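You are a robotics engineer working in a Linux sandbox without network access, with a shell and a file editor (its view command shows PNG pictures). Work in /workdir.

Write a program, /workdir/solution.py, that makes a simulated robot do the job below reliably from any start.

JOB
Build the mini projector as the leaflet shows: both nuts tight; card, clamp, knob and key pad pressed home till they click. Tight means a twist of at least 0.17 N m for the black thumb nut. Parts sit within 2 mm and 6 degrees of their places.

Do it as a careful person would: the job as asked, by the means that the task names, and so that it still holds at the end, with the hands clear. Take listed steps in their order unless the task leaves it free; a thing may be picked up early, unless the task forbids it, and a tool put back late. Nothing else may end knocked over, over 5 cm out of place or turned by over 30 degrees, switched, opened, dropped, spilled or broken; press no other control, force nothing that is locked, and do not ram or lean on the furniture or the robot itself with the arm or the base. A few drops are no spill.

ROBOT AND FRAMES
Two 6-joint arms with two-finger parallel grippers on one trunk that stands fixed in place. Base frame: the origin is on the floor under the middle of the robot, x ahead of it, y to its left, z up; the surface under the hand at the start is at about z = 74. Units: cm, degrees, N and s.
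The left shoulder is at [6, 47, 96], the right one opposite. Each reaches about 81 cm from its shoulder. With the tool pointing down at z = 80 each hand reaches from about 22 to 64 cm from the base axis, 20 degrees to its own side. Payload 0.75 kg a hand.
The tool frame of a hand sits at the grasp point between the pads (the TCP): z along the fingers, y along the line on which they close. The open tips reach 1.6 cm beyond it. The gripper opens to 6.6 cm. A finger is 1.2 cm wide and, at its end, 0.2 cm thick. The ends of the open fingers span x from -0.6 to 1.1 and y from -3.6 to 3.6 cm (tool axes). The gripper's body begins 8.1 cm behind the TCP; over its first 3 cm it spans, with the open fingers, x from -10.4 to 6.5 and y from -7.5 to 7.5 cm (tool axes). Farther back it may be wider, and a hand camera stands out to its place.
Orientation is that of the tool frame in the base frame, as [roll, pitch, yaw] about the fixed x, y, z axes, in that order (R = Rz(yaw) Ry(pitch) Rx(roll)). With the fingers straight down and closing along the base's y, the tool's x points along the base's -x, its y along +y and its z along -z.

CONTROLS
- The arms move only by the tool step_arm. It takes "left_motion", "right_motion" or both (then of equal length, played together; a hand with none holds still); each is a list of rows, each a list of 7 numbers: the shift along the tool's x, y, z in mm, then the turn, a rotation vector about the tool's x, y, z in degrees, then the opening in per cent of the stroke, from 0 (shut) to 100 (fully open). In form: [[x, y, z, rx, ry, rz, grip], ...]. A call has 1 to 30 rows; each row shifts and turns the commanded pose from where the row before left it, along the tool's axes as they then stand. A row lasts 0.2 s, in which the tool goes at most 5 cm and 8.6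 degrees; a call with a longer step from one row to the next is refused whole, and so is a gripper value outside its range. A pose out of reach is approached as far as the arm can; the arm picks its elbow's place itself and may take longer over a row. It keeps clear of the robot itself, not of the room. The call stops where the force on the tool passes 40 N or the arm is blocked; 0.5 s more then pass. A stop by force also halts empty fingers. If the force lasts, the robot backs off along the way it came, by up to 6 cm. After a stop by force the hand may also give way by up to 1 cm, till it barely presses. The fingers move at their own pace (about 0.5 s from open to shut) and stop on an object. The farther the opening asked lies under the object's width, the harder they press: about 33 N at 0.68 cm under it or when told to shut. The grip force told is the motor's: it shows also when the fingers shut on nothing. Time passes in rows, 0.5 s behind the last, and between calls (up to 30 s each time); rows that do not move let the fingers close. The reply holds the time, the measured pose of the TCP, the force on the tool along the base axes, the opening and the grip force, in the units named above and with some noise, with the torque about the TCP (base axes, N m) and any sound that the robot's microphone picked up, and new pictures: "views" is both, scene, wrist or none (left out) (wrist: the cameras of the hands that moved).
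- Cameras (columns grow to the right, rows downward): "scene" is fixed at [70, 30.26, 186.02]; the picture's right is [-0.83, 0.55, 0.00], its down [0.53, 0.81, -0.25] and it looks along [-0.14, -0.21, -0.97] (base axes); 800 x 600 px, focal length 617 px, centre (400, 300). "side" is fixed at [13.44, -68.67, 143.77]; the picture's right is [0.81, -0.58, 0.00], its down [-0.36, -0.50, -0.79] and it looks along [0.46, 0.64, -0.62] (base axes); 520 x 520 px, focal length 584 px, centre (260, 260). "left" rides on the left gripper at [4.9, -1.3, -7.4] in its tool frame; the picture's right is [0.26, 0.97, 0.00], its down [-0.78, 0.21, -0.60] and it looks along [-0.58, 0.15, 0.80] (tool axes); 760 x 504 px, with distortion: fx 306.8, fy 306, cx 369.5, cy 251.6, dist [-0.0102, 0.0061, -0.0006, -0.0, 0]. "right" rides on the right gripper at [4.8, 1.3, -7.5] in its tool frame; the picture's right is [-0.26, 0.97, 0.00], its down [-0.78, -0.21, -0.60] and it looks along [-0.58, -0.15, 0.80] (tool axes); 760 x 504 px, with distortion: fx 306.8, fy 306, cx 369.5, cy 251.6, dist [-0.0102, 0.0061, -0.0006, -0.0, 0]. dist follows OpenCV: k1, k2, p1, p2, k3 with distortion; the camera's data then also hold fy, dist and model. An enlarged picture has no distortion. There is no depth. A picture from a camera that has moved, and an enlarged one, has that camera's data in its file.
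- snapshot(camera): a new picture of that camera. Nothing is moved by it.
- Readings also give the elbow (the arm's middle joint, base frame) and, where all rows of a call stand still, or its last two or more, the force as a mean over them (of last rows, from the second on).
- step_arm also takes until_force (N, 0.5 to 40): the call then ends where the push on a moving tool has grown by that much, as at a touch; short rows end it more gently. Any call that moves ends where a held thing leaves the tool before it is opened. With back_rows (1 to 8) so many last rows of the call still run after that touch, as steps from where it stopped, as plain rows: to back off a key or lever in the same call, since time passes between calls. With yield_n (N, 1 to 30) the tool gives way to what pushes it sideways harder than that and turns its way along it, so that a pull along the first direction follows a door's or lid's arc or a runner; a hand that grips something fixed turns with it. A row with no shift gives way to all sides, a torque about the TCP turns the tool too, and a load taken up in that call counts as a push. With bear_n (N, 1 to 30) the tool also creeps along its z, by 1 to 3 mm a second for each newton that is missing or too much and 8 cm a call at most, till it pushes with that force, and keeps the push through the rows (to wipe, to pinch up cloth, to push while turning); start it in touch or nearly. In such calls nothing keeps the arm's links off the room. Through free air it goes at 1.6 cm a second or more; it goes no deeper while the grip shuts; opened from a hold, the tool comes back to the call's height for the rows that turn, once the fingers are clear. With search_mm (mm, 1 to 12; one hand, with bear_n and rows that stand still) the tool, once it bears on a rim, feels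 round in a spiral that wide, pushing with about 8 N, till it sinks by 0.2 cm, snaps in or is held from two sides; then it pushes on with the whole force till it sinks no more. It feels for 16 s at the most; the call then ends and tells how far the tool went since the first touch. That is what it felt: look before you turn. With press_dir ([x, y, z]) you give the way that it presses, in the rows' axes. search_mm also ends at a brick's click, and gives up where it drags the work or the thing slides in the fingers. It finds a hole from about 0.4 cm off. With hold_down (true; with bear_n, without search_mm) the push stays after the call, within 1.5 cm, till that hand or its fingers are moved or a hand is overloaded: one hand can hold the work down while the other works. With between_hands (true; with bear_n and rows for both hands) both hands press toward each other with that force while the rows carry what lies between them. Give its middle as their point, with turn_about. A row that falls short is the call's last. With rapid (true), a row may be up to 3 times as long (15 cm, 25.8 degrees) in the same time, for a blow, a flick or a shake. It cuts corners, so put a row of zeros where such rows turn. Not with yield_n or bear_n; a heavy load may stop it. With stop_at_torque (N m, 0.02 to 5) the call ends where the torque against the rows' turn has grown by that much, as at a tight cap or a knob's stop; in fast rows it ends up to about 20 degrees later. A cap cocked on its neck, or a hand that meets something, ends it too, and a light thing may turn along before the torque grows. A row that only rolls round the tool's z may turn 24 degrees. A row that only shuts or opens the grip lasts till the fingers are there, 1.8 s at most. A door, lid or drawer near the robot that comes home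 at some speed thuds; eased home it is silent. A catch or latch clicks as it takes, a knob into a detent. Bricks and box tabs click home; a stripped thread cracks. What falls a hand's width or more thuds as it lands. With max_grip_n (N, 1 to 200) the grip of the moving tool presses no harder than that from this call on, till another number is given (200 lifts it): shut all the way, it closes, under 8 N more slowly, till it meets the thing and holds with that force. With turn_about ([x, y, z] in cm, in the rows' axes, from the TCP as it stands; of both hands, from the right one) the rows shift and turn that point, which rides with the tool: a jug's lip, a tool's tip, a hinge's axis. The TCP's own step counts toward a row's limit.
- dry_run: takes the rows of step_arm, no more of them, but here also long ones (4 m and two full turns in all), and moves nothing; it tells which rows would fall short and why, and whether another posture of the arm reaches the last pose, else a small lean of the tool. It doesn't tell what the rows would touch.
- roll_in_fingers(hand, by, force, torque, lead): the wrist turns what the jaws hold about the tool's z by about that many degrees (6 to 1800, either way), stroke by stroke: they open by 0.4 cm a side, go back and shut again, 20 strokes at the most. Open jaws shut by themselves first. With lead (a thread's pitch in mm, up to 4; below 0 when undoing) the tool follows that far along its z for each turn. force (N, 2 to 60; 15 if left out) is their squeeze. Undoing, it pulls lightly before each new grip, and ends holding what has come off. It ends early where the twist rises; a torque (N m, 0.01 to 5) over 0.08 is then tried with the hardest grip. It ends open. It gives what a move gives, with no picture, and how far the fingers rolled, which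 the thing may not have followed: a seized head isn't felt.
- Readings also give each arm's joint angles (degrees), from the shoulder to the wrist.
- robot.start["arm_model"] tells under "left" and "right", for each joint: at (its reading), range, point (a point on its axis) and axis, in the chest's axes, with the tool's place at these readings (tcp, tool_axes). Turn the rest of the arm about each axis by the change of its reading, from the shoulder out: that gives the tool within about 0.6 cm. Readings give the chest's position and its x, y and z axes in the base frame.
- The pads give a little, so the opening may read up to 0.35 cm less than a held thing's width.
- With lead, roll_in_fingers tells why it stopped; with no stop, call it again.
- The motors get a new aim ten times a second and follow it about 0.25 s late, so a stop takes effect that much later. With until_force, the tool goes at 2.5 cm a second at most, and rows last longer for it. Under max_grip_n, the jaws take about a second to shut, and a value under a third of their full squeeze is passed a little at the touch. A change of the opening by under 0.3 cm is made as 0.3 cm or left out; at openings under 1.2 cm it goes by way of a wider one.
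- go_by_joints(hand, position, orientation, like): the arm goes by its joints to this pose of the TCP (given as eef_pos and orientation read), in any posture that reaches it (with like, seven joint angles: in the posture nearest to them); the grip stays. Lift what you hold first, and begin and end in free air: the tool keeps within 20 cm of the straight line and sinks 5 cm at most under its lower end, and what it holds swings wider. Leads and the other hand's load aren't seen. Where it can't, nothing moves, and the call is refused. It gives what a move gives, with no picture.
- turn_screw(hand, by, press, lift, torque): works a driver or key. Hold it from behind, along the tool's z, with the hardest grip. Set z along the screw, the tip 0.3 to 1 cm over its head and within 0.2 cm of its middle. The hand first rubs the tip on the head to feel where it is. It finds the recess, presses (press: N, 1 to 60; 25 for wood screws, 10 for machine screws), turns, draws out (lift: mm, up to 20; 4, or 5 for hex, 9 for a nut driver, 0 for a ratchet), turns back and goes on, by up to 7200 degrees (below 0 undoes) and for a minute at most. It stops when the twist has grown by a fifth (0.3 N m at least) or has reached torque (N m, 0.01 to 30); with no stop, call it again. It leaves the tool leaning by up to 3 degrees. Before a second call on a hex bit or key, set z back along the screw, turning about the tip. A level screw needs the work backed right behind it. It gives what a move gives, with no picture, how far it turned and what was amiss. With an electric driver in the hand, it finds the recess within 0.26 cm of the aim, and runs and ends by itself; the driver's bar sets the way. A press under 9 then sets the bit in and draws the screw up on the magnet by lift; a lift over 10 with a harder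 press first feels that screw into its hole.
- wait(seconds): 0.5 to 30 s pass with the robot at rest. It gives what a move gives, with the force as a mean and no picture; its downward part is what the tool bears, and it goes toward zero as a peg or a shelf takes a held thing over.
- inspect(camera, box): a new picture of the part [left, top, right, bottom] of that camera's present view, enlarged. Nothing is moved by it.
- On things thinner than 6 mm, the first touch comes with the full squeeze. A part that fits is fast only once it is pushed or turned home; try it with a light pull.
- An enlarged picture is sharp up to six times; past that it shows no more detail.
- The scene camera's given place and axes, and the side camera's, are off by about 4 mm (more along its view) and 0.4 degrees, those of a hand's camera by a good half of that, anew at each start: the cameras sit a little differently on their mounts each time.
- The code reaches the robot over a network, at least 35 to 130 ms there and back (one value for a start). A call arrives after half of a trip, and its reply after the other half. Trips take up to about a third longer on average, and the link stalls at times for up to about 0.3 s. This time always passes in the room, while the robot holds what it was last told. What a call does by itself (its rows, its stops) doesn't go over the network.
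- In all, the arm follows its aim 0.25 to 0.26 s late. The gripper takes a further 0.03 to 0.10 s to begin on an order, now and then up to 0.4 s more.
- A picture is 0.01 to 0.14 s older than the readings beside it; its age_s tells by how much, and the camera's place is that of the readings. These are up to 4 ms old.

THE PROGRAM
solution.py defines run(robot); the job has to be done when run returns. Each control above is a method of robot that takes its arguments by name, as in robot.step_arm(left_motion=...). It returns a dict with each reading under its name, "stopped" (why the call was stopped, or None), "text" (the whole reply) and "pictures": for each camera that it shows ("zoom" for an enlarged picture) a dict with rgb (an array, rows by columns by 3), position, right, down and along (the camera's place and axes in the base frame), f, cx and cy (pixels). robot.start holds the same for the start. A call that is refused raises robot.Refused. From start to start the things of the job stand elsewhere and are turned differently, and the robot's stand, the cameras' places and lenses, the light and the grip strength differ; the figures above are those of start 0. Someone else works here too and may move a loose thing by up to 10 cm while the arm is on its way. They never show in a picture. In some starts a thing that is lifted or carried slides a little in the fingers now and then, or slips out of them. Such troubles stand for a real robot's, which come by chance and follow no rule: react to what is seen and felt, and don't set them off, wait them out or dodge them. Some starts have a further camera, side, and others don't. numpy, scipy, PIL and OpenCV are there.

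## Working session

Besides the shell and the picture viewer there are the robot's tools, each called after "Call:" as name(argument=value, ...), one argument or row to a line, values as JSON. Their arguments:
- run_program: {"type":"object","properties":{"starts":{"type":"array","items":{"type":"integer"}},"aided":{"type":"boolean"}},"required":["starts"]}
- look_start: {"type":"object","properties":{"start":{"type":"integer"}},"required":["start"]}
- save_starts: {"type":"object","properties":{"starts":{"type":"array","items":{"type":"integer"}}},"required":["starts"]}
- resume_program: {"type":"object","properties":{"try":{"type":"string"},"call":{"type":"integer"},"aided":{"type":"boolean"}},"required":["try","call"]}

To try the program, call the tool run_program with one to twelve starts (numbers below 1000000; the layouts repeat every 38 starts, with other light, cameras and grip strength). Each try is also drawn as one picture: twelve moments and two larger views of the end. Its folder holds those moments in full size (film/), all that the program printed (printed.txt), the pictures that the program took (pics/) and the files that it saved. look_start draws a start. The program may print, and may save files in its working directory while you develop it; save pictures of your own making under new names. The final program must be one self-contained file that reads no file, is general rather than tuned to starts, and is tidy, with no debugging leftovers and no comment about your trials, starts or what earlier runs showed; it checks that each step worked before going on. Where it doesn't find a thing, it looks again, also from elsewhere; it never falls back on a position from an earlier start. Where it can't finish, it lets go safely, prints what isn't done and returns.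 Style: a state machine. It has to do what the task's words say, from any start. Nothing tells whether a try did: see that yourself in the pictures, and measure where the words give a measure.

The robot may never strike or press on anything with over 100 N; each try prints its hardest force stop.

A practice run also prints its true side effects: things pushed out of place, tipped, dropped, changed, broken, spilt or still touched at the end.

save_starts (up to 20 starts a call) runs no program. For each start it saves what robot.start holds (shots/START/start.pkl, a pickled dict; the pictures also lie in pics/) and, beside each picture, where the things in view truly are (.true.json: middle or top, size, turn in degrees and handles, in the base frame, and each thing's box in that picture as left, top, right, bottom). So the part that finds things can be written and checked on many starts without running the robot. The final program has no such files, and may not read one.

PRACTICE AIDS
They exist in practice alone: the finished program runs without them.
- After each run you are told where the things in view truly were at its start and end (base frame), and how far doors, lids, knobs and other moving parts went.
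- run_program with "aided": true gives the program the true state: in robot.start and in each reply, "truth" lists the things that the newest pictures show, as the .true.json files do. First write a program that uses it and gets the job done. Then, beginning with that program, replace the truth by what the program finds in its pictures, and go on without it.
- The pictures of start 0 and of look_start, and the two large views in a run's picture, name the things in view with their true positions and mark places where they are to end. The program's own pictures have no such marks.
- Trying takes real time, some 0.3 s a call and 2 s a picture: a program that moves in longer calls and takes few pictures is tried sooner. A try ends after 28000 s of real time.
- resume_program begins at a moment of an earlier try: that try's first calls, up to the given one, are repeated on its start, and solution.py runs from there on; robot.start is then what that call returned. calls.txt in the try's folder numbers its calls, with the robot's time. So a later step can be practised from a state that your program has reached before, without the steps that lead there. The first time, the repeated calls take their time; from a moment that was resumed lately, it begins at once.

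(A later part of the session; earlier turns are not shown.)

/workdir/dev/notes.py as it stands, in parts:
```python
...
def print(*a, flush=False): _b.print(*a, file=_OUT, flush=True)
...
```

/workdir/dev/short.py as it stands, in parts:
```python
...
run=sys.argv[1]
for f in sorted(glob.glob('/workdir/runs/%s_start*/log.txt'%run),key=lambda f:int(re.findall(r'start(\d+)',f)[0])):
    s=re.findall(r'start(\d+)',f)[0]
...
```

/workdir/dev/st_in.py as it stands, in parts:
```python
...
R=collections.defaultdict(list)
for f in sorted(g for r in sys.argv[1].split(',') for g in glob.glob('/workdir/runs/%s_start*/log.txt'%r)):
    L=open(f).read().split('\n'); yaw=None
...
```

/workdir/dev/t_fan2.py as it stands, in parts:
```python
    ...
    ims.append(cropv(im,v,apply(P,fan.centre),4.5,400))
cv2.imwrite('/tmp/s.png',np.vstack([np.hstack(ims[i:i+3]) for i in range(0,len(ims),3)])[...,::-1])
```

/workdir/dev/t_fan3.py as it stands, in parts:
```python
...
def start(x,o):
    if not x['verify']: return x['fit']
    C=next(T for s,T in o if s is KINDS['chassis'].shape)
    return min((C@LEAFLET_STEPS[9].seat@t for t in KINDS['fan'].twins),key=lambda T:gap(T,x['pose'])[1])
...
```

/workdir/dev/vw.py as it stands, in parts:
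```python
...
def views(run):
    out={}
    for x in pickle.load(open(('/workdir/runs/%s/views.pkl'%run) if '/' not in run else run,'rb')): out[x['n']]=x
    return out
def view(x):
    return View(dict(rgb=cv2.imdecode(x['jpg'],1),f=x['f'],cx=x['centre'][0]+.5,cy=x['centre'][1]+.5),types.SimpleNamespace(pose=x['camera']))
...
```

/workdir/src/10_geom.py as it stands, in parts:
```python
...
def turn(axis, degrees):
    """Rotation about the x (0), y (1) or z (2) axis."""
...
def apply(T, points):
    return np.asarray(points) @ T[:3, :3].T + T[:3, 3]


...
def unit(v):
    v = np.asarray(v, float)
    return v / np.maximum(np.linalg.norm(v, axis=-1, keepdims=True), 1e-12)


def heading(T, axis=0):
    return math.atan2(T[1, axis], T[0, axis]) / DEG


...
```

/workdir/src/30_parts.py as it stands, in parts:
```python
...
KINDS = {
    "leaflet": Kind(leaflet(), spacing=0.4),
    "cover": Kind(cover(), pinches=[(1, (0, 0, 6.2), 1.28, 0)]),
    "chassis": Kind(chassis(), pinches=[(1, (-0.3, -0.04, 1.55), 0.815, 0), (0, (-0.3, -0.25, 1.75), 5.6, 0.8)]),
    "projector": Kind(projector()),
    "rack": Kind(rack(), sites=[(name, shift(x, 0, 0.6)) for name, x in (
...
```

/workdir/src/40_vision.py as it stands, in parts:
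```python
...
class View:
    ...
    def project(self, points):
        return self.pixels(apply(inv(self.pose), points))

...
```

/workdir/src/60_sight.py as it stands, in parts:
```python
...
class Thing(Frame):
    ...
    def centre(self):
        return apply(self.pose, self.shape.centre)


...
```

```bash
cd /workdir; ls runs/049_start125 runs/049_start125/film; ls data/leaf; cat runs/049_start125/printed.txt | head; sed -n 150,305p src/30_parts.py
```

```text
runs/049_start125:
calls.txt
film
film.png
pics
printed.txt
solution.py

runs/049_start125/film:
00_0s.png
01_41s.png
02_91s.png
03_142s.png
04_207s.png
05_298s.png
06_369s.png
07_517s.png
08_714s.png
09_886s.png
10_1040s.png
11_1185s.png
leaf0.png
leaf1.png
leaf2.png
leaf3.png
leaf4.png
leaf5.png
grasp: the lens has moved
approach: the lens is not where it was
the projector is built
def card_stand():
    return [box(2.4, 1.8, (0, 0.5), PINK)] + pocket(np.eye(4), 1.17, 0.38, 0.4, (0.5, 1.28), LEAD, PINK)


def cradle():
    return [box(2.8, 3.0, (0, 0.39), PINK)] + [s for y in (-1.41, 1.19) for s in saddle(shift(0, y), (0.39, 0.92, 1.94), PINK)]


def leaflet():
    return [box((0, 0.15), 21.6, (0, 28), (205, 200, 190)).moved(turn(1, 31))]


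def platform():
    """The robot's ledge, which overhangs the table, and the shoulders on it."""
    return [box((-20, LEDGE_FRONT), 61.5, (LEDGE_UNDERSIDE, LEDGE_TOP), (60, 60, 62), True)] + [
        disc(7.5, (LEDGE_TOP, 102), DARK, 6, y, 8, True) for y in (47, -47)]


def fingers(opening, sweep=0.0):
    """The two fingers in the tool frame, with the room they sweep while opening farther."""
    def section(side, z, x, outer):
        return [(a, side * (opening / 2 + b), z) for a in x for b in (0.09 * (TIP - z), outer + sweep / 2)]

    solids = []
    for side in (1, -1):
        waist = section(side, -2.0, (-1.373, 1.565), 1.737)
        root = section(side, -5.0, (-2.8, 2.3), 2.65) + section(side, -7.5, (-2.0, 2.05), 2.65)
        bulge = disc(1.0, sorted((side * (opening / 2 + 0.55), side * (opening / 2 + 2.65))), DARK, sides=12, ghost=True)
        solids += [Solid(section(side, TIP, (-0.143, 0.855), 0.109) + waist, DARK), Solid(waist + root, DARK, True),
                   bulge.moved(shift(1.93, 0, -4.85) @ turn(0, -90))]
    return solids


PALM = Shape([box(*spans, DARK, True) for spans in (((-2.2, 3.0), 7.6, (-10, -7.6)), ((3.0, 7.0), 3.5, (-10, -6.6)),
                                                    ((-10.4, -2), 4.0, (-13.5, -8.1)), (4, 4, (-23, -10)))], 0.25)
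UPPER_LINK = Shape([box((-4, 9), 5, (-4, 34), DARK, True)], 0.5)
FORE_LINK = Shape([box((-3, 33), 4.5, 4, DARK, True)], 0.5)
PLATFORM = Shape(platform(), 0.4)


@functools.lru_cache(maxsize=None)
def jaws(opening, sweep=0.0):
    return Shape(fingers(opening, sweep))


# ---------------------------------------------------------------- the catalogue

HALF_TURN = (np.eye(4), turn(2, 180))
ROUND = tuple(turn(2, angle) for angle in range(0, 360, 30))


class Kind:
    """A sort of thing. Twins are the turns that leave it the same, pinches are (closing axis, middle, width, cost),
    usual counts the sides it is met lying on, and sites are the (kind, pose) places of a holder.
    Its rests are the sides on which it can be tipped by so many degrees."""

    def __init__(self, solids, twins=(np.eye(4),), pinches=(), usual=1, sites=(), spacing=0.12, tip=24):
        self.shape, self.twins, self.pinches, self.usual, self.sites = Shape(solids, spacing), twins, pinches, usual, sites
        self.large, self.rests = self.shape.radius > 8, []
        self.marks = np.mean([apply(twin, self.shape.vertices) for twin in twins[:1 if len(twins) < 3 else None]], 0)
        self.guises = self.same_looks() if twins is HALF_TURN else [np.eye(4)]
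        volumes = [ConvexHull(solid.points).volume for solid in solids]
        self.balanced = self.shape.vertices - np.average([solid.points.mean(0) for solid in solids], 0, volumes)
        for side in [np.eye(4)] + (self.firm_sides(tip) if pinches and not self.large else []):
            if not any((side @ twin)[2, :3] @ rest[2, :3] > 0.96 for twin in twins for rest in self.rests):
                self.rests.append(self.laid(side))

    def same_looks(self):
        """The quarter turns about its middle after which the thing looks as before."""
        shape = self.shape
        colours = np.repeat([solid.colour for solid in shape.solids], np.diff(shape.vertex_start), axis=0)
        tree = KDTree(np.c_[shape.vertices, colours])
        turns = [shift(*shape.centre) @ from_twist(np.r_[0, 0, 0, spin]) @ shift(*-shape.centre) for spin in Rotation.create_group("O").as_rotvec()]
        return [T for T in turns if tree.query(np.c_[apply(T, shape.vertices), colours])[0].max() < 0.05]

    def poise(self, side):
        """How high the thing's weight is over the table when it is turned so."""
        return -(self.balanced @ side[2, :3]).min()

    def laid(self, side):
        """The pose in which the thing, turned so, touches the table at the origin."""
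        return shift(*-apply(side, self.shape.centre)[:2], TABLE - apply(side, self.shape.vertices)[:, 2].min()) @ side

    @functools.lru_cache(maxsize=None)
    def firm_sides(self, tip):
        """The turns that lay the thing on a side from which it does not topple when tipped by so many degrees, the flattest first."""
        sides = [tipping(normal, -UP) for normal in hull_faces(self.balanced)[0][:, :3]]
        return sorted((side for side in sides if all(self.poise(turn(axis, angle) @ side) > (1 - tip / 2400) * self.poise(side)
                                                     for axis in (0, 1) for angle in (tip, -tip))), key=self.poise)

    def rest_near(self, pose):
        """The number of the rest that is nearest to a pose, and that rest with the thing turned as in the pose."""
        return min(((k, rest @ twin) for k, rest in enumerate(self.rests) for twin in self.twins),
                   key=lambda pair: np.linalg.norm(pair[1][2, :3] - pose[2, :3]).round(4))

    def levelled(self, pose):
        """A pose tipped about the thing's middle onto the nearest side on which it can stand, however precariously."""
        up, centre = self.rest_near(pose)[1][2, :3], apply(pose, self.shape.centre)
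        if up @ pose[2, :3] < 0.92:
            up = max((side[2, :3] for side in self.firm_sides(2)), key=lambda up: up @ pose[2, :3])
        return shift(*centre) @ tipping(pose[:3, :3] @ up, UP) @ shift(*-centre) @ pose

    def alike(self, A, B, within):
        """Whether the thing fills the same room at two poses, to within this much (cm)."""
        return any(np.linalg.norm(apply(A @ twin, self.marks) - apply(B, self.marks), axis=1).mean() < within for twin in self.twins)


def plate_kind(rim, pane, half=2.5):
    return Kind(plate(rim, pane, half), HALF_TURN, [(1, (0, 0, 3.4), 2 * half, 0), (0, (0, 0, 3.7), 0.7, 0.6),
                                                    (1, (0, 0, 2.2), 2 * half, 1.0), (2, (0, 0, 2.2), 4.4, 1.5)], tip=12)


def block_pinches(x, y, z, height):
    return [(0, (0, 0, height), x, 0), (1, (0, 0, height), y, 0), (2, (0, 0, z / 2), z, 1.0)]


KINDS = {
    "leaflet": Kind(leaflet(), spacing=0.4),
    "cover": Kind(cover(), pinches=[(1, (0, 0, 6.2), 1.28, 0)]),
    "chassis": Kind(chassis(), pinches=[(1, (-0.3, -0.04, 1.55), 0.815, 0), (0, (-0.3, -0.25, 1.75), 5.6, 0.8)]),
    "projector": Kind(projector()),
    "rack": Kind(rack(), sites=[(name, shift(x, 0, 0.6)) for name, x in (
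        ("blue plate", -10), ("white plate", -6), ("mirror", -2), ("orange plate", 2), ("white plate", 6))]),
    "stand": Kind(card_stand(), HALF_TURN, sites=[("card", shift(z=0.5))]),
    "cradle": Kind(cradle(), sites=[("lens", shift(z=0.67))]),
    "board": Kind(board(), pinches=[(0, (0, -0.7, 1.0), 2.0, 0), (1, (0, -0.7, 1.3), 1.6, 0.3), (0, (0, -0.7, 0.2), 4.8, 1.5),
                                    (2, (0, -0.7, 1.0), 2.0, 1.5), (0, (-0.4, 1.2, 0.75), 2.77, 1.5)]),
    "speaker": Kind(speaker(), HALF_TURN, block_pinches(2.2, 3.0, 2.2, 1.3)),
    "card": Kind(card(), HALF_TURN, [(0, (0, 0, 1.8), 2.2, 0), (1, (0, 0, 1.8), 0.6, 0.3), (2, (0, 0, 1.3), 2.6, 1.0)]),
    "funnel": Kind(funnel(), pinches=[(1, (1.0, 0, 3.2), 4.96, 0), (0, (0, 0, 2.5), 2.59, 0.8), (2, (1.0, 0, 2.2), 4.4, 1.5)]),
    "lamp": Kind(lamp(), pinches=[(1, (0, 0, 3.3), 4.98, 0), (0, (-0.05, 0, 3.6), 1.9, 0.4), (2, (0, 0, 2.2), 4.4, 1.5)]),
    "orange plate": plate_kind((225, 130, 50), (115, 115, 105)),
    "white plate": plate_kind((215, 212, 205), (150, 140, 145)),
    "blue plate": plate_kind((55, 85, 175), (65, 45, 55)),
    "mirror": plate_kind((65, 150, 80), (160, 130, 135), 2.8),
    "fan": Kind(fan(), HALF_TURN, [(1, (0, 0, 3.0), 4.0, 0), (0, (0, 0, 3.3), 1.2, 0.5), (2, (0, 0, 2.0), 4.0, 1.0)]),
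    "lens": Kind(lens(), [shift(z=1.75) @ turn(1, angle) @ shift(z=-1.75) for angle in range(0, 360, 20)],
                 [(0, (0, 2.35, 1.45), 3.0, 0), (0, (0, -2.45, 1.45), 3.52, 0.2), (0, (0, -0.72, 1.45), 3.0, 0.3)]),
    "clamp": Kind(clamp(), HALF_TURN, [(0, (0, 0, 3.9), 4.8, 0), (1, (0, 0, 4.35), 1.2, 0.4), (2, (0, 0, 4.5), 0.6, 0.8),
                                       (0, (0, 0, 1.0), 4.8, 2.0)] + [
        (0, (x, 0, z), 0.6, 1.5) for x in (2.1, -2.1) for z in (0.8, 2.8)], usual=2),
    "nut": Kind(nut(), ROUND, [(0, (0, 0, 0.7), 2.2, 0), (0, (0, 0, 0.9), 2.2, 0.8), (2, (0.7, 0, 0.8), 0.8, 1.5)]),
    "keypad": Kind(keypad(), HALF_TURN, block_pinches(3.8, 1.82, 1.45, 0.9)),
    "knob": Kind(knob(), ROUND, [(0, (0, 0, 0.6), 2.72, 0), (2, (0, 0, 0.7), 1.4, 1.5)]),
}
PAIRS = ("white plate", "nut")


Step = collections.namedtuple("Step", "name host seat depth finish")


def step(name, x, y, z, depth, finish=None, yaw=0, host="chassis"):
    """A part's seat in its host's frame, and how far it slides down its guides."""
    return Step(name, host, shift(x, y, z) @ turn(2, yaw), depth, finish)
```

View /workdir/runs/049_start125/film.png

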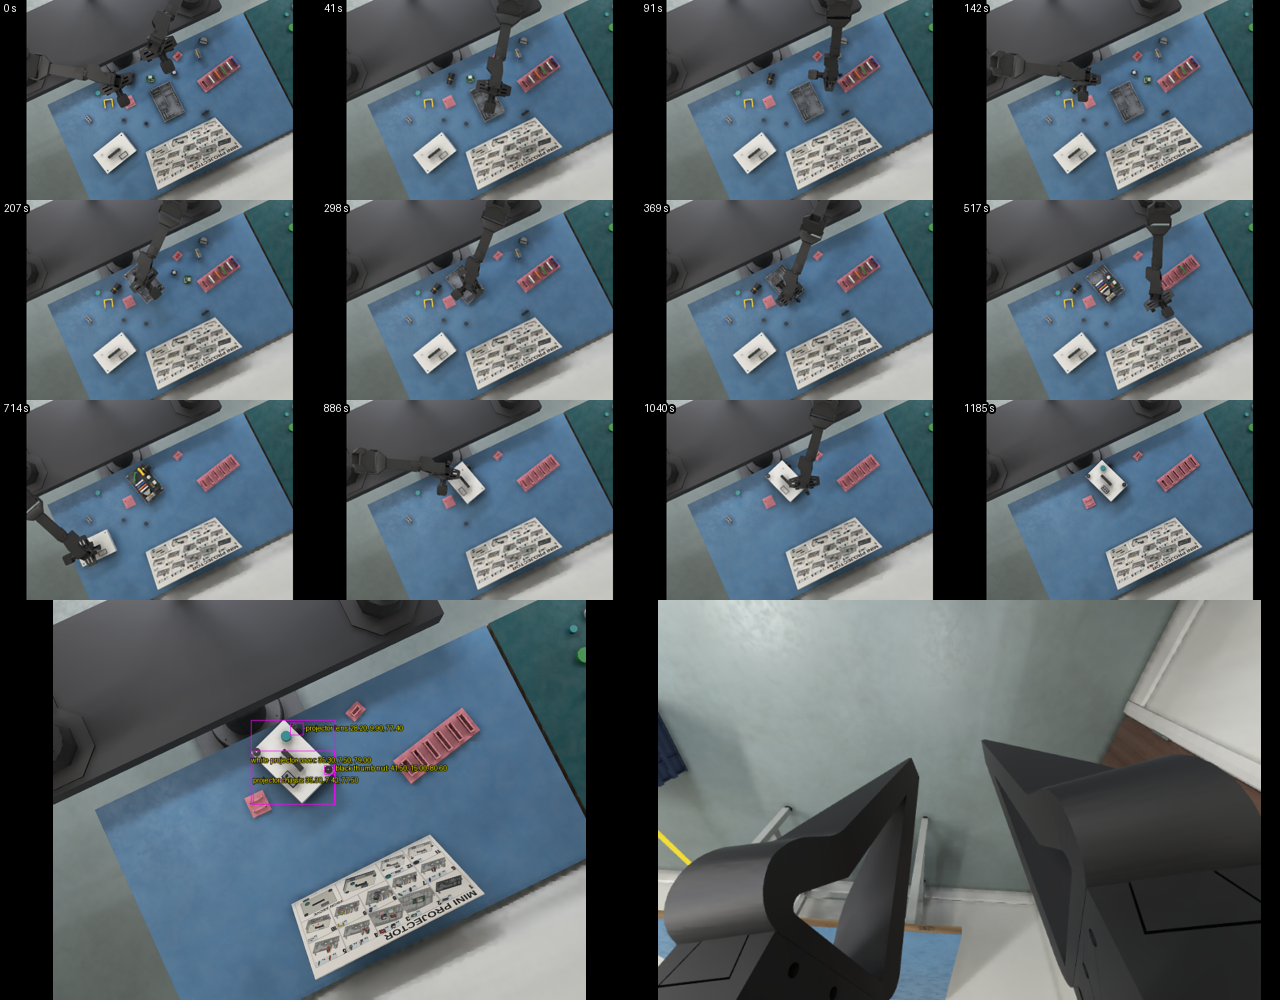

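```bash
cd /workdir; cat > dev/ends.py <<'E'
# ends.py RUN : last film frame of each start, cropped round the white cover -> /tmp/s.png
import sys,glob,re,cv2,numpy as np
run=sys.argv[1]; tiles=[]
for d in sorted(glob.glob('/workdir/runs/%s_start*'%run),key=lambda f:int(re.findall(r'start(\d+)',f)[0])):
    im=cv2.imread(sorted(glob.glob(d+'/film/*.png'))[-1]); first=cv2.imread(sorted(glob.glob(d+'/film/*.png'))[0])
    g=cv2.blur((im.min(2).astype(float)-first.min(2)),(41,41))
    y,x=np.unravel_index(g.argmax(),g.shape); R=62
    p=cv2.copyMakeBorder(im,R,R,R,R,cv2.BORDER_CONSTANT)[y:y+2*R,x:x+2*R]
    t=cv2.resize(p,(330,330),interpolation=cv2.INTER_CUBIC); cv2.putText(t,d.split('start')[1],(4,20),0,.7,(0,255,255),2); tiles.append(t)
while len(tiles)%4: tiles.append(np.zeros_like(tiles[0]))
cv2.imwrite('/tmp/s.png',np.vstack([np.hstack(tiles[i:i+4]) for i in range(0,len(tiles),4)]))
E
python dev/ends.py 049; python -c "
from PIL import Image
import glob
for f in sorted(glob.glob('data/leaf/*')): print(f,Image.open(f).size)"; tail -5 runs/049_start125/calls.txt; ls runs/049_start125/pics | wc -l
```

```text
data/leaf/leaf0.png (760, 505)
data/leaf/leaf1.png (760, 505)
data/leaf/leaf2.png (760, 505)
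data/leaf/leaf3.png (760, 505)
data/leaf/leaf4.png (760, 505)
data/leaf/leaf5.png (760, 505)
699 1171.6 s step_arm
700 1173.2 s step_arm
701 1174.5 s step_arm
702 1181.2 s step_arm
703 1184.8 s step_arm
412
```

View /tmp/s.png

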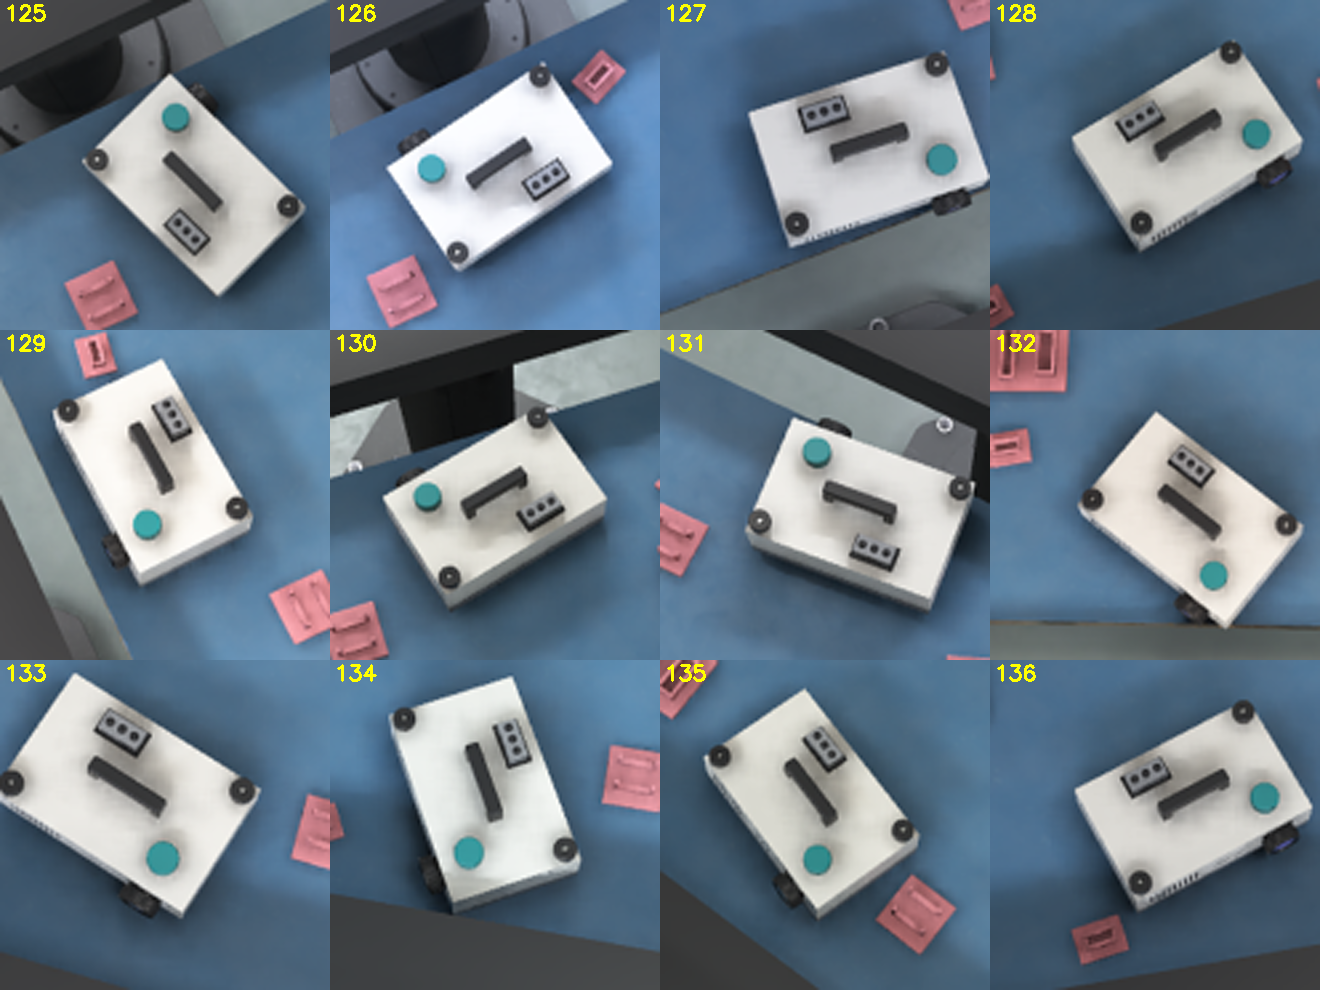

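```bash
cd /workdir; python - <<'E'
import cv2,numpy as np
ims=[cv2.imread('data/leaf/leaf%d.png'%i) for i in range(6)]
cv2.imwrite('/tmp/a.png',np.vstack([np.hstack(ims[0:2]),np.hstack(ims[2:4])]))
cv2.imwrite('/tmp/b.png',np.hstack(ims[4:6]))
E
```

```text
(no output)
```

View /tmp/a.png

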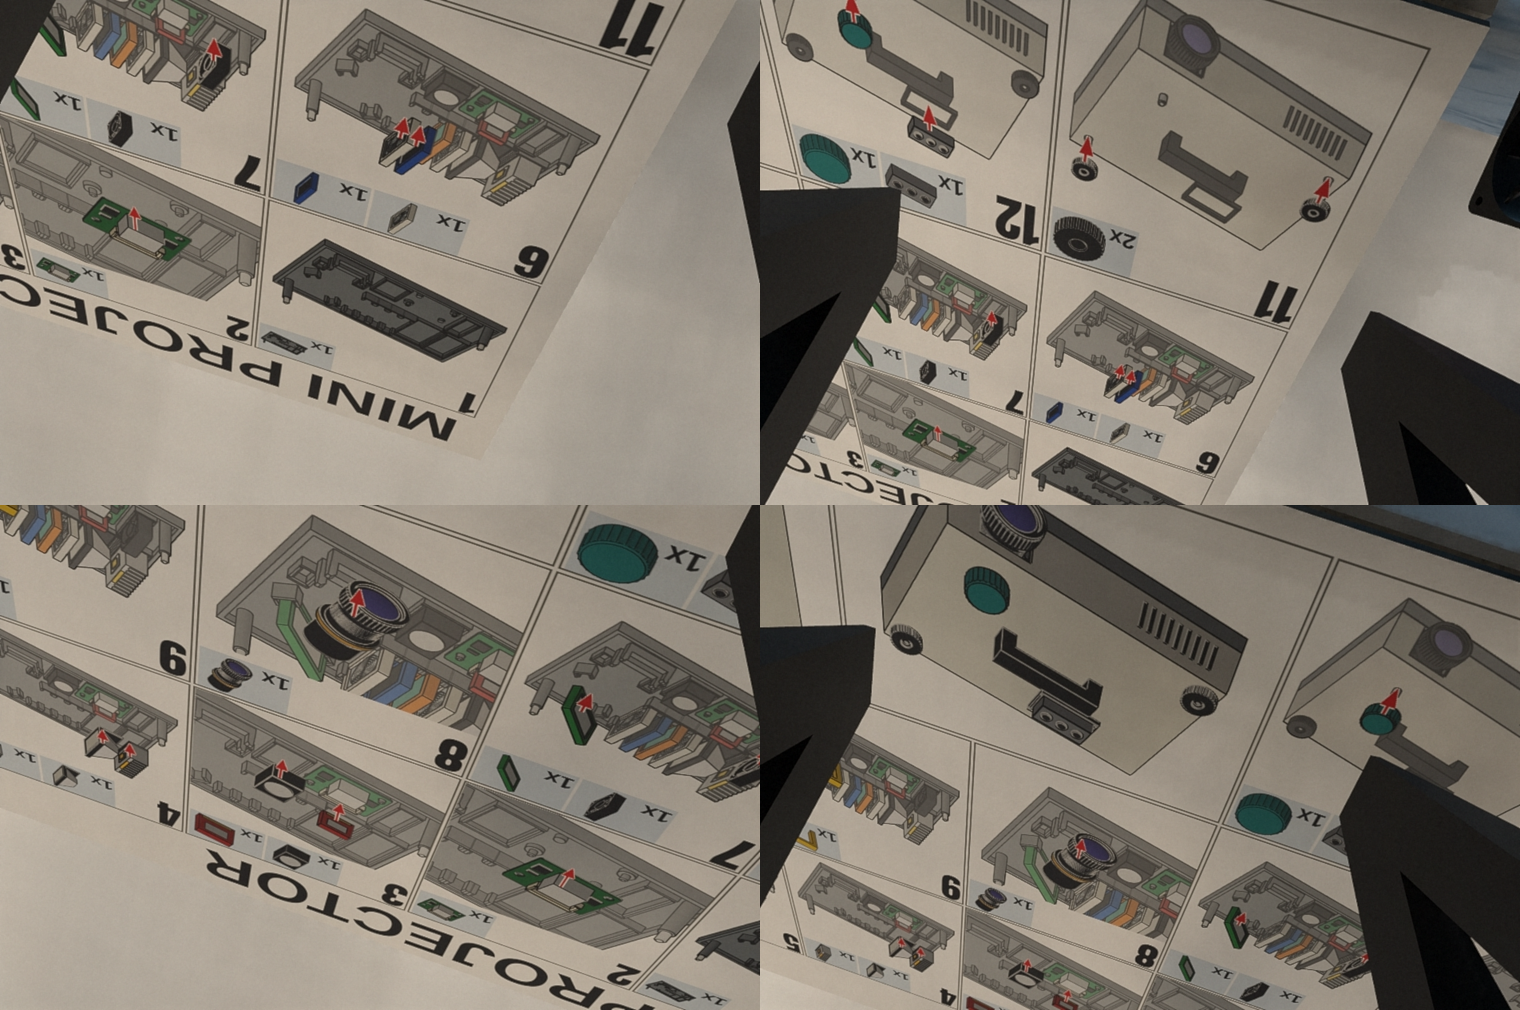

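View /tmp/b.png

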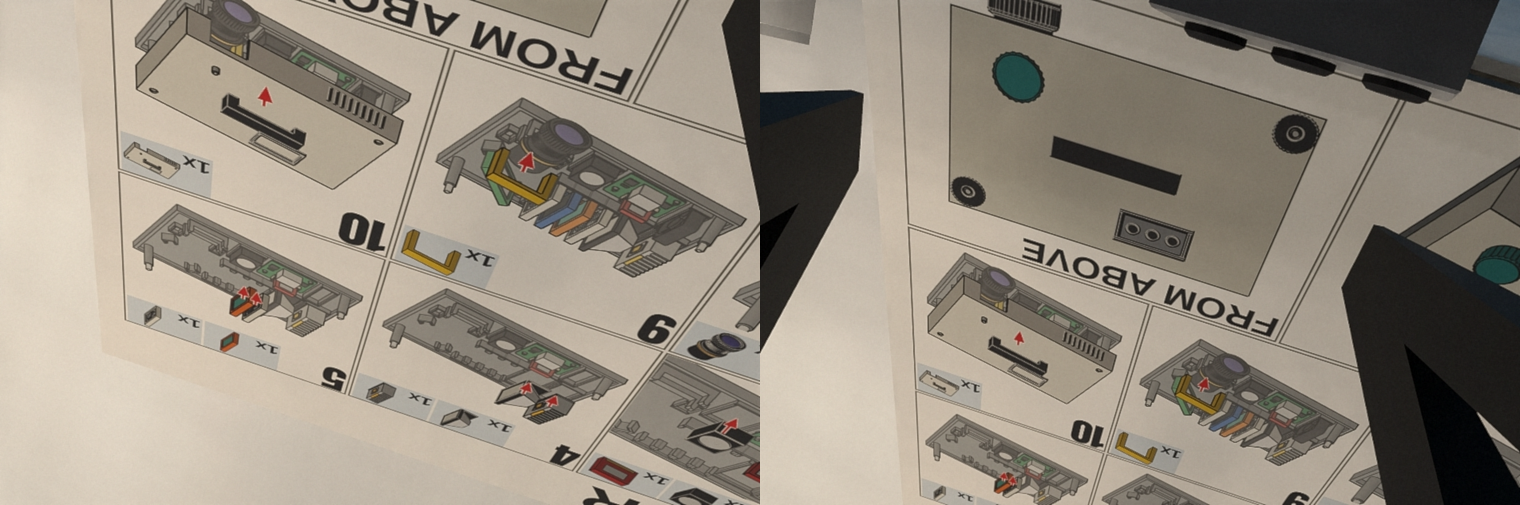

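```bash
cd /workdir; ls runs/049_start125/pics | head -20; cat dev/psheet.py; cat dev/vw.py | head -40; ls runs/048_start39 | sed 's/[0-9]\+/N/g' | sort | uniq -c
```

```text
000_left.json
000_left.png
000_right.json
000_right.png
000_scene.json
000_scene.png
000_side.json
000_side.png
004_zoom.json
004_zoom.png
005_zoom.json
005_zoom.png
006_zoom.json
006_zoom.png
007_zoom.json
007_zoom.png
008_zoom.json
008_zoom.png
009_zoom.json
009_zoom.png
import sys,cv2,numpy as np,glob,os
# psheet.py DIR a-b [cols] [w]
d=sys.argv[1]; d=d if os.path.isdir(d) else '/workdir/runs/%s/pics'%d
cols=int(sys.argv[3]) if len(sys.argv)>3 else 4; w=int(sys.argv[4]) if len(sys.argv)>4 else 380
fs=sorted(glob.glob(d+'/*_zoom.png'),key=lambda f:int(os.path.basename(f).split('_')[0])); n=lambda f:int(os.path.basename(f).split('_')[0])
if '-' in sys.argv[2]:
    a,b=map(int,sys.argv[2].split('-')); fs=[f for f in fs if a<=n(f)<=b]
else: fs=[f for f in fs if str(n(f)) in sys.argv[2].split(',')]
ims=[]
for f in fs:
    im=cv2.resize(cv2.imread(f),(w,w*2//3),interpolation=cv2.INTER_AREA); cv2.putText(im,str(n(f)),(4,18),0,0.6,(0,255,255),2); ims.append(im)
while len(ims)%cols: ims.append(ims[0]*0)
cv2.imwrite('/tmp/s.png',np.vstack([np.hstack(ims[i:i+cols]) for i in range(0,len(ims),cols)]))
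from dbg import *
def shape_of(r): return KINDS[r].shape if r in KINDS else jaws(r[1]) if isinstance(r,tuple) else globals()[r]
def views(run):
    out={}
    for x in pickle.load(open(('/workdir/runs/%s/views.pkl'%run) if '/' not in run else run,'rb')): out[x['n']]=x
    return out
def view(x):
    return View(dict(rgb=cv2.imdecode(x['jpg'],1),f=x['f'],cx=x['centre'][0]+.5,cy=x['centre'][1]+.5),types.SimpleNamespace(pose=x['camera']))
def others(x): return [(shape_of(r),T) for r,T in x['others']]
def riders(x): return [(shape_of(r),T) for r,T in x['riders']]
def save(ims,c=2):
    ims=list(ims)
    while len(ims)%c: ims.append(np.zeros_like(ims[0]))
    cv2.imwrite('/tmp/a.png',np.vstack([np.hstack(ims[i:i+c]) for i in range(0,len(ims),c)])[...,::-1])
      1 calls.txt
      1 film
      1 film.png
      1 log.pkl
      1 log.txt
    229 oN.jpg
      1 pics
      1 printed.txt
     34 sN.pkl
      1 solution.py
      1 views.pkl
```

```bash
cd /workdir/dev; export OMP_NUM_THREADS=1 OPENBLAS_NUM_THREADS=1; sed -n 1,45p notes.py | grep -n "_keep" -A 14 | head -50; python - <<'E'
from vw import *
V=views('048_start39'); x=list(V.values())[30]; print({k:(type(v).__name__ if k in('jpg','others','riders','camera') else v) for k,v in x.items()})
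E
```

```text
{'n': 31, 'id': 140080238575312, 'call': 107, 'jpg': 'ndarray', 'f': 398.5, 'centre': array([381.4, 323.9]), 'camera': 'ndarray', 'name': 'chassis', 'pose': array([[ 0.076,  0.997,  0.   , 31.574],
       [-0.997,  0.076,  0.002, 18.913],
       [ 0.002, -0.001,  1.   , 74.015],
       [ 0.   ,  0.   ,  0.   ,  1.   ]]), 'parent': 'NoneType', 'doubt': array([[ 0.001,  0.   , -0.   ,  0.   ,  0.   ,  0.   ],
       [ 0.   ,  0.001,  0.   , -0.   , -0.   , -0.   ],
       [-0.   ,  0.   ,  0.001,  0.   , -0.   , -0.   ],
       [ 0.   , -0.   ,  0.   ,  0.   ,  0.   ,  0.   ],
       [ 0.   , -0.   , -0.   ,  0.   ,  0.   , -0.   ],
       [ 0.   , -0.   , -0.   ,  0.   , -0.   ,  0.   ]]), 'fit': array([[ 0.076,  0.997, -0.   , 31.571],
       [-0.997,  0.076,  0.006, 18.873],
       [ 0.006, -0.   ,  1.   , 74.003],
       [ 0.   ,  0.   ,  0.   ,  1.   ]]), 'merit': np.float64(0.6786489073597095), 'truth': [{'name': 'projector chassis', 'centre': [31.9, 19.1, 77.5], 'size': [19.0, 12.4, 7.1], 'yaw': -86.0, 'tilt': 0, 'foot_top_z': [74.0, 81.1]}, {'name': 'finned lamp block', 'centre': [59.6, 47.8, 76.2], 'size': [2.0, 5.0, 4.4], 'yaw': 2.0, 'tilt': 0, 'foot_top_z': [74.0, 78.4]}, {'name': 'reflector funnel', 'centre': [32.0, 58.1, 76.2], 'size': [2.6, 5.0, 4.4], 'yaw': 31.0, 'tilt': 0, 'foot_top_z': [74.0, 78.4]}, {'name': 'grooved lens plate', 'centre': [40.5, 52.4, 76.8], 'size': [0.7, 5.0, 4.4], 'yaw': -85.0, 'tilt': 0, 'foot_top_z': [74.6, 79.0]}, {'name': 'orange heat filter', 'centre': [41.2, 44.4, 76.8], 'size': [0.7, 5.0, 4.4], 'yaw': -85.0, 'tilt': 0, 'foot_top_z': [74.6, 79.0]}, {'name': 'blue picture panel', 'centre': [40.2, 56.4, 76.8], 'size': [0.7, 5.0, 4.4], 'yaw': -85.0, 'tilt': 0, 'foot_top_z': [74.6, 79.0]}, {'name': 'grooved lens plate',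 'centre': [41.5, 40.4, 76.8], 'size': [0.7, 5.0, 4.4], 'yaw': -85.0, 'tilt': 0, 'foot_top_z': [74.6, 79.0]}, {'name': 'green framed mirror', 'centre': [40.9, 48.4, 76.8], 'size': [0.7, 5.6, 4.4], 'yaw': -85.0, 'tilt': 0, 'foot_top_z': [74.6, 79.0]}, {'name': 'cooling fan', 'centre': [47.4, 19.0, 76.0], 'size': [1.2, 4.0, 4.0], 'yaw': -84.0, 'tilt': 0, 'foot_top_z': [74.0, 78.0]}, {'name': 'green main board', 'centre': [28.2, 21.7, 76.3], 'size': [4.8, 3.8, 2.0], 'yaw': -85.0, 'tilt': 0, 'foot_top_z': [75.3, 77.3]}, {'name': 'speaker', 'centre': [28.8, 17.7, 77.8], 'size': [2.2, 3.0, 2.2], 'yaw': -84.0, 'tilt': 0, 'foot_top_z': [76.7, 79.0]}, {'name': 'projector lens', 'centre': [21.8, 0.9, 75.8], 'size': [3.5, 6.2, 3.5], 'yaw': 134.0, 'tilt': 0, 'foot_top_z': [74.0, 77.5]}, {'name': 'white projector cover', 'centre': [49.2, -12.0, 77.4], 'size': [19.0, 12.4, 6.9], 'yaw': 93.0, 'tilt': 0, 'foot_top_z': [74.0, 80.9]}, {'name': 'red driver card', 'centre': [31.5, 40.7, 75.8], 'size': [2.2, 0.6, 2.6], 'yaw': -101.0, 'tilt': 0, 'foot_top_z': [74.5, 77.1]}, {'name': 'yellow lens clamp', 'centre': [52.8, 24.4, 74.6], 'size': [4.8, 1.2, 4.8], 'yaw': 151.0, 'tilt': 90, 'foot_top_z': [74.0, 75.2]}, {'name': 'black thumb nut', 'centre': [32.5, -11.9, 74.6], 'size': [2.2, 2.2, 1.2], 'yaw': 31.0, 'tilt': 0, 'foot_top_z': [74.0, 75.2]}], 'others': 'list', 'riders': 'list'}
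```

```bash
cd /workdir/dev; export OMP_NUM_THREADS=1 OPENBLAS_NUM_THREADS=1; cat > faces.py <<'E'
from vw import *
import glob
TN={'mirror':'green framed mirror','card':'red driver card','fan':'cooling fan','blue plate':'blue picture panel','orange plate':'orange heat filter','speaker':'speaker'}
AX={'card':1}
best={}
for f in glob.glob('/workdir/runs/04[48]_start*/views.pkl'):
    for x in views(f).values():
        if x['name'] not in TN or x['merit']<0.4: continue
        tr=[t for t in x['truth'] or [] if t['name']==TN[x['name']]]
        if not tr or tr[0]['tilt']>10: continue
        P=x['fit']; sh=KINDS[x['name']].shape
        if np.linalg.norm(apply(P,sh.centre)-tr[0]['centre'])>1.2: continue
        d=(heading(P)-tr[0]['yaw']+180)%360-180
        if 20<abs(d)<160: continue
        if abs(d)>90: P=P@turn(2,180)
        ax=AX.get(x['name'],0); c=apply(P,sh.centre); ray=unit(x['camera'][:3,3]-c); s=ray@P[:3,ax]
        side=1 if s>0 else -1; q=abs(s)*x['f']/np.linalg.norm(x['camera'][:3,3]-c)
        v=view(x); n=160; g=(np.arange(n)+.5)/n*6-3; U,W=np.meshgrid(g,-g)
        pts=np.zeros((n,n,3)); pts[...,ax]=side*sh.high[ax]*.8; pts[...,1-ax]=U*side*(1 if ax==0 else -1); pts[...,2]=W+sh.centre[2]
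        uv=v.project(apply(P,pts.reshape(-1,3))).reshape(n,n,2).astype(np.float32)
        im=cv2.remap(cv2.imdecode(x['jpg'],1),uv[...,0],uv[...,1],cv2.INTER_LINEAR)
        best.setdefault((x['name'],side),{}).setdefault(f,[]).append((q,im))
rows=[]
for name in TN:
    r=[]
    for side in (1,-1):
        c=sorted((max(l,key=lambda p:p[0]) for l in best.get((name,side),{}).values()),key=lambda p:-p[0])[:4]
        ims=[np.clip(255*(i/255.)**.6,0,255).astype(np.uint8) for _,i in c]+[np.zeros((160,160,3),np.uint8)]*(4-len(c))
        r+=ims+[np.full((160,10,3),255,np.uint8)]
    rows.append(np.hstack(r))
cv2.imwrite('/tmp/a.png',np.vstack(rows)[...,::-1])
E
python faces.py
```

```text
(no output)
```

View /tmp/a.png

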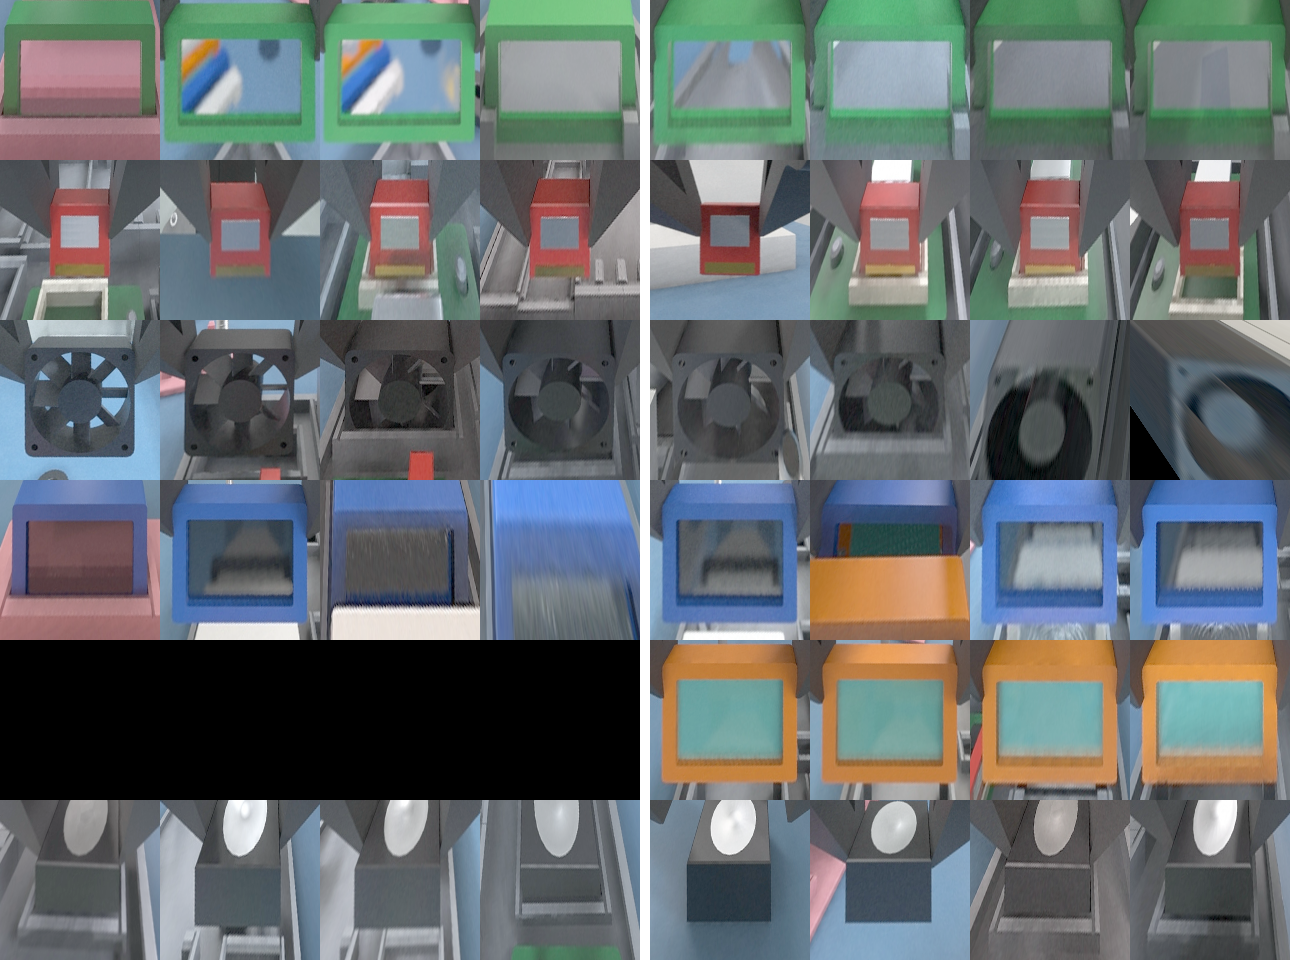

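```bash
cd /workdir/dev; export OMP_NUM_THREADS=1 OPENBLAS_NUM_THREADS=1; ls ../runs/*/views.pkl | wc -l; sed -e "s/^TN=.*/TN={'fan':'cooling fan'}/; s/04\[48\]_start/04*_start/; s/n=160; g=(np.arange(n)+.5)\/n\*6-3/n=300; g=(np.arange(n)+.5)\/n*4.6-2.3/" faces.py | head -n -9 > faces2.py; cat >> faces2.py <<'E'
rows=[]
for side in (1,-1):
    c=sorted((max(l,key=lambda p:p[0]) for l in best[('fan',side)].values()),key=lambda p:-p[0])[:8]
    ims=[np.clip(255*((i-np.percentile(i,1))/(1.8*np.median(i[100:200,100:200]))).clip(0)**.8,0,255).astype(np.uint8) for _,i in c]; ims+=[ims[0]*0]*(8-len(ims))
    rows+=[np.hstack(ims[:4]),np.hstack(ims[4:]),np.full((10,1200,3),255,np.uint8)]
cv2.imwrite('/tmp/a.png',np.vstack(rows)[...,::-1])
E
tail -12 faces2.py | head -6; python faces2.py
```

```text
150
        side=1 if s>0 else -1; q=abs(s)*x['f']/np.linalg.norm(x['camera'][:3,3]-c)
        v=view(x); n=300; g=(np.arange(n)+.5)/n*4.6-2.3; U,W=np.meshgrid(g,-g)
        pts=np.zeros((n,n,3)); pts[...,ax]=side*sh.high[ax]*.8; pts[...,1-ax]=U*side*(1 if ax==0 else -1); pts[...,2]=W+sh.centre[2]
        uv=v.project(apply(P,pts.reshape(-1,3))).reshape(n,n,2).astype(np.float32)
        im=cv2.remap(cv2.imdecode(x['jpg'],1),uv[...,0],uv[...,1],cv2.INTER_LINEAR)
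        best.setdefault((x['name'],side),{}).setdefault(f,[]).append((q,im))
```

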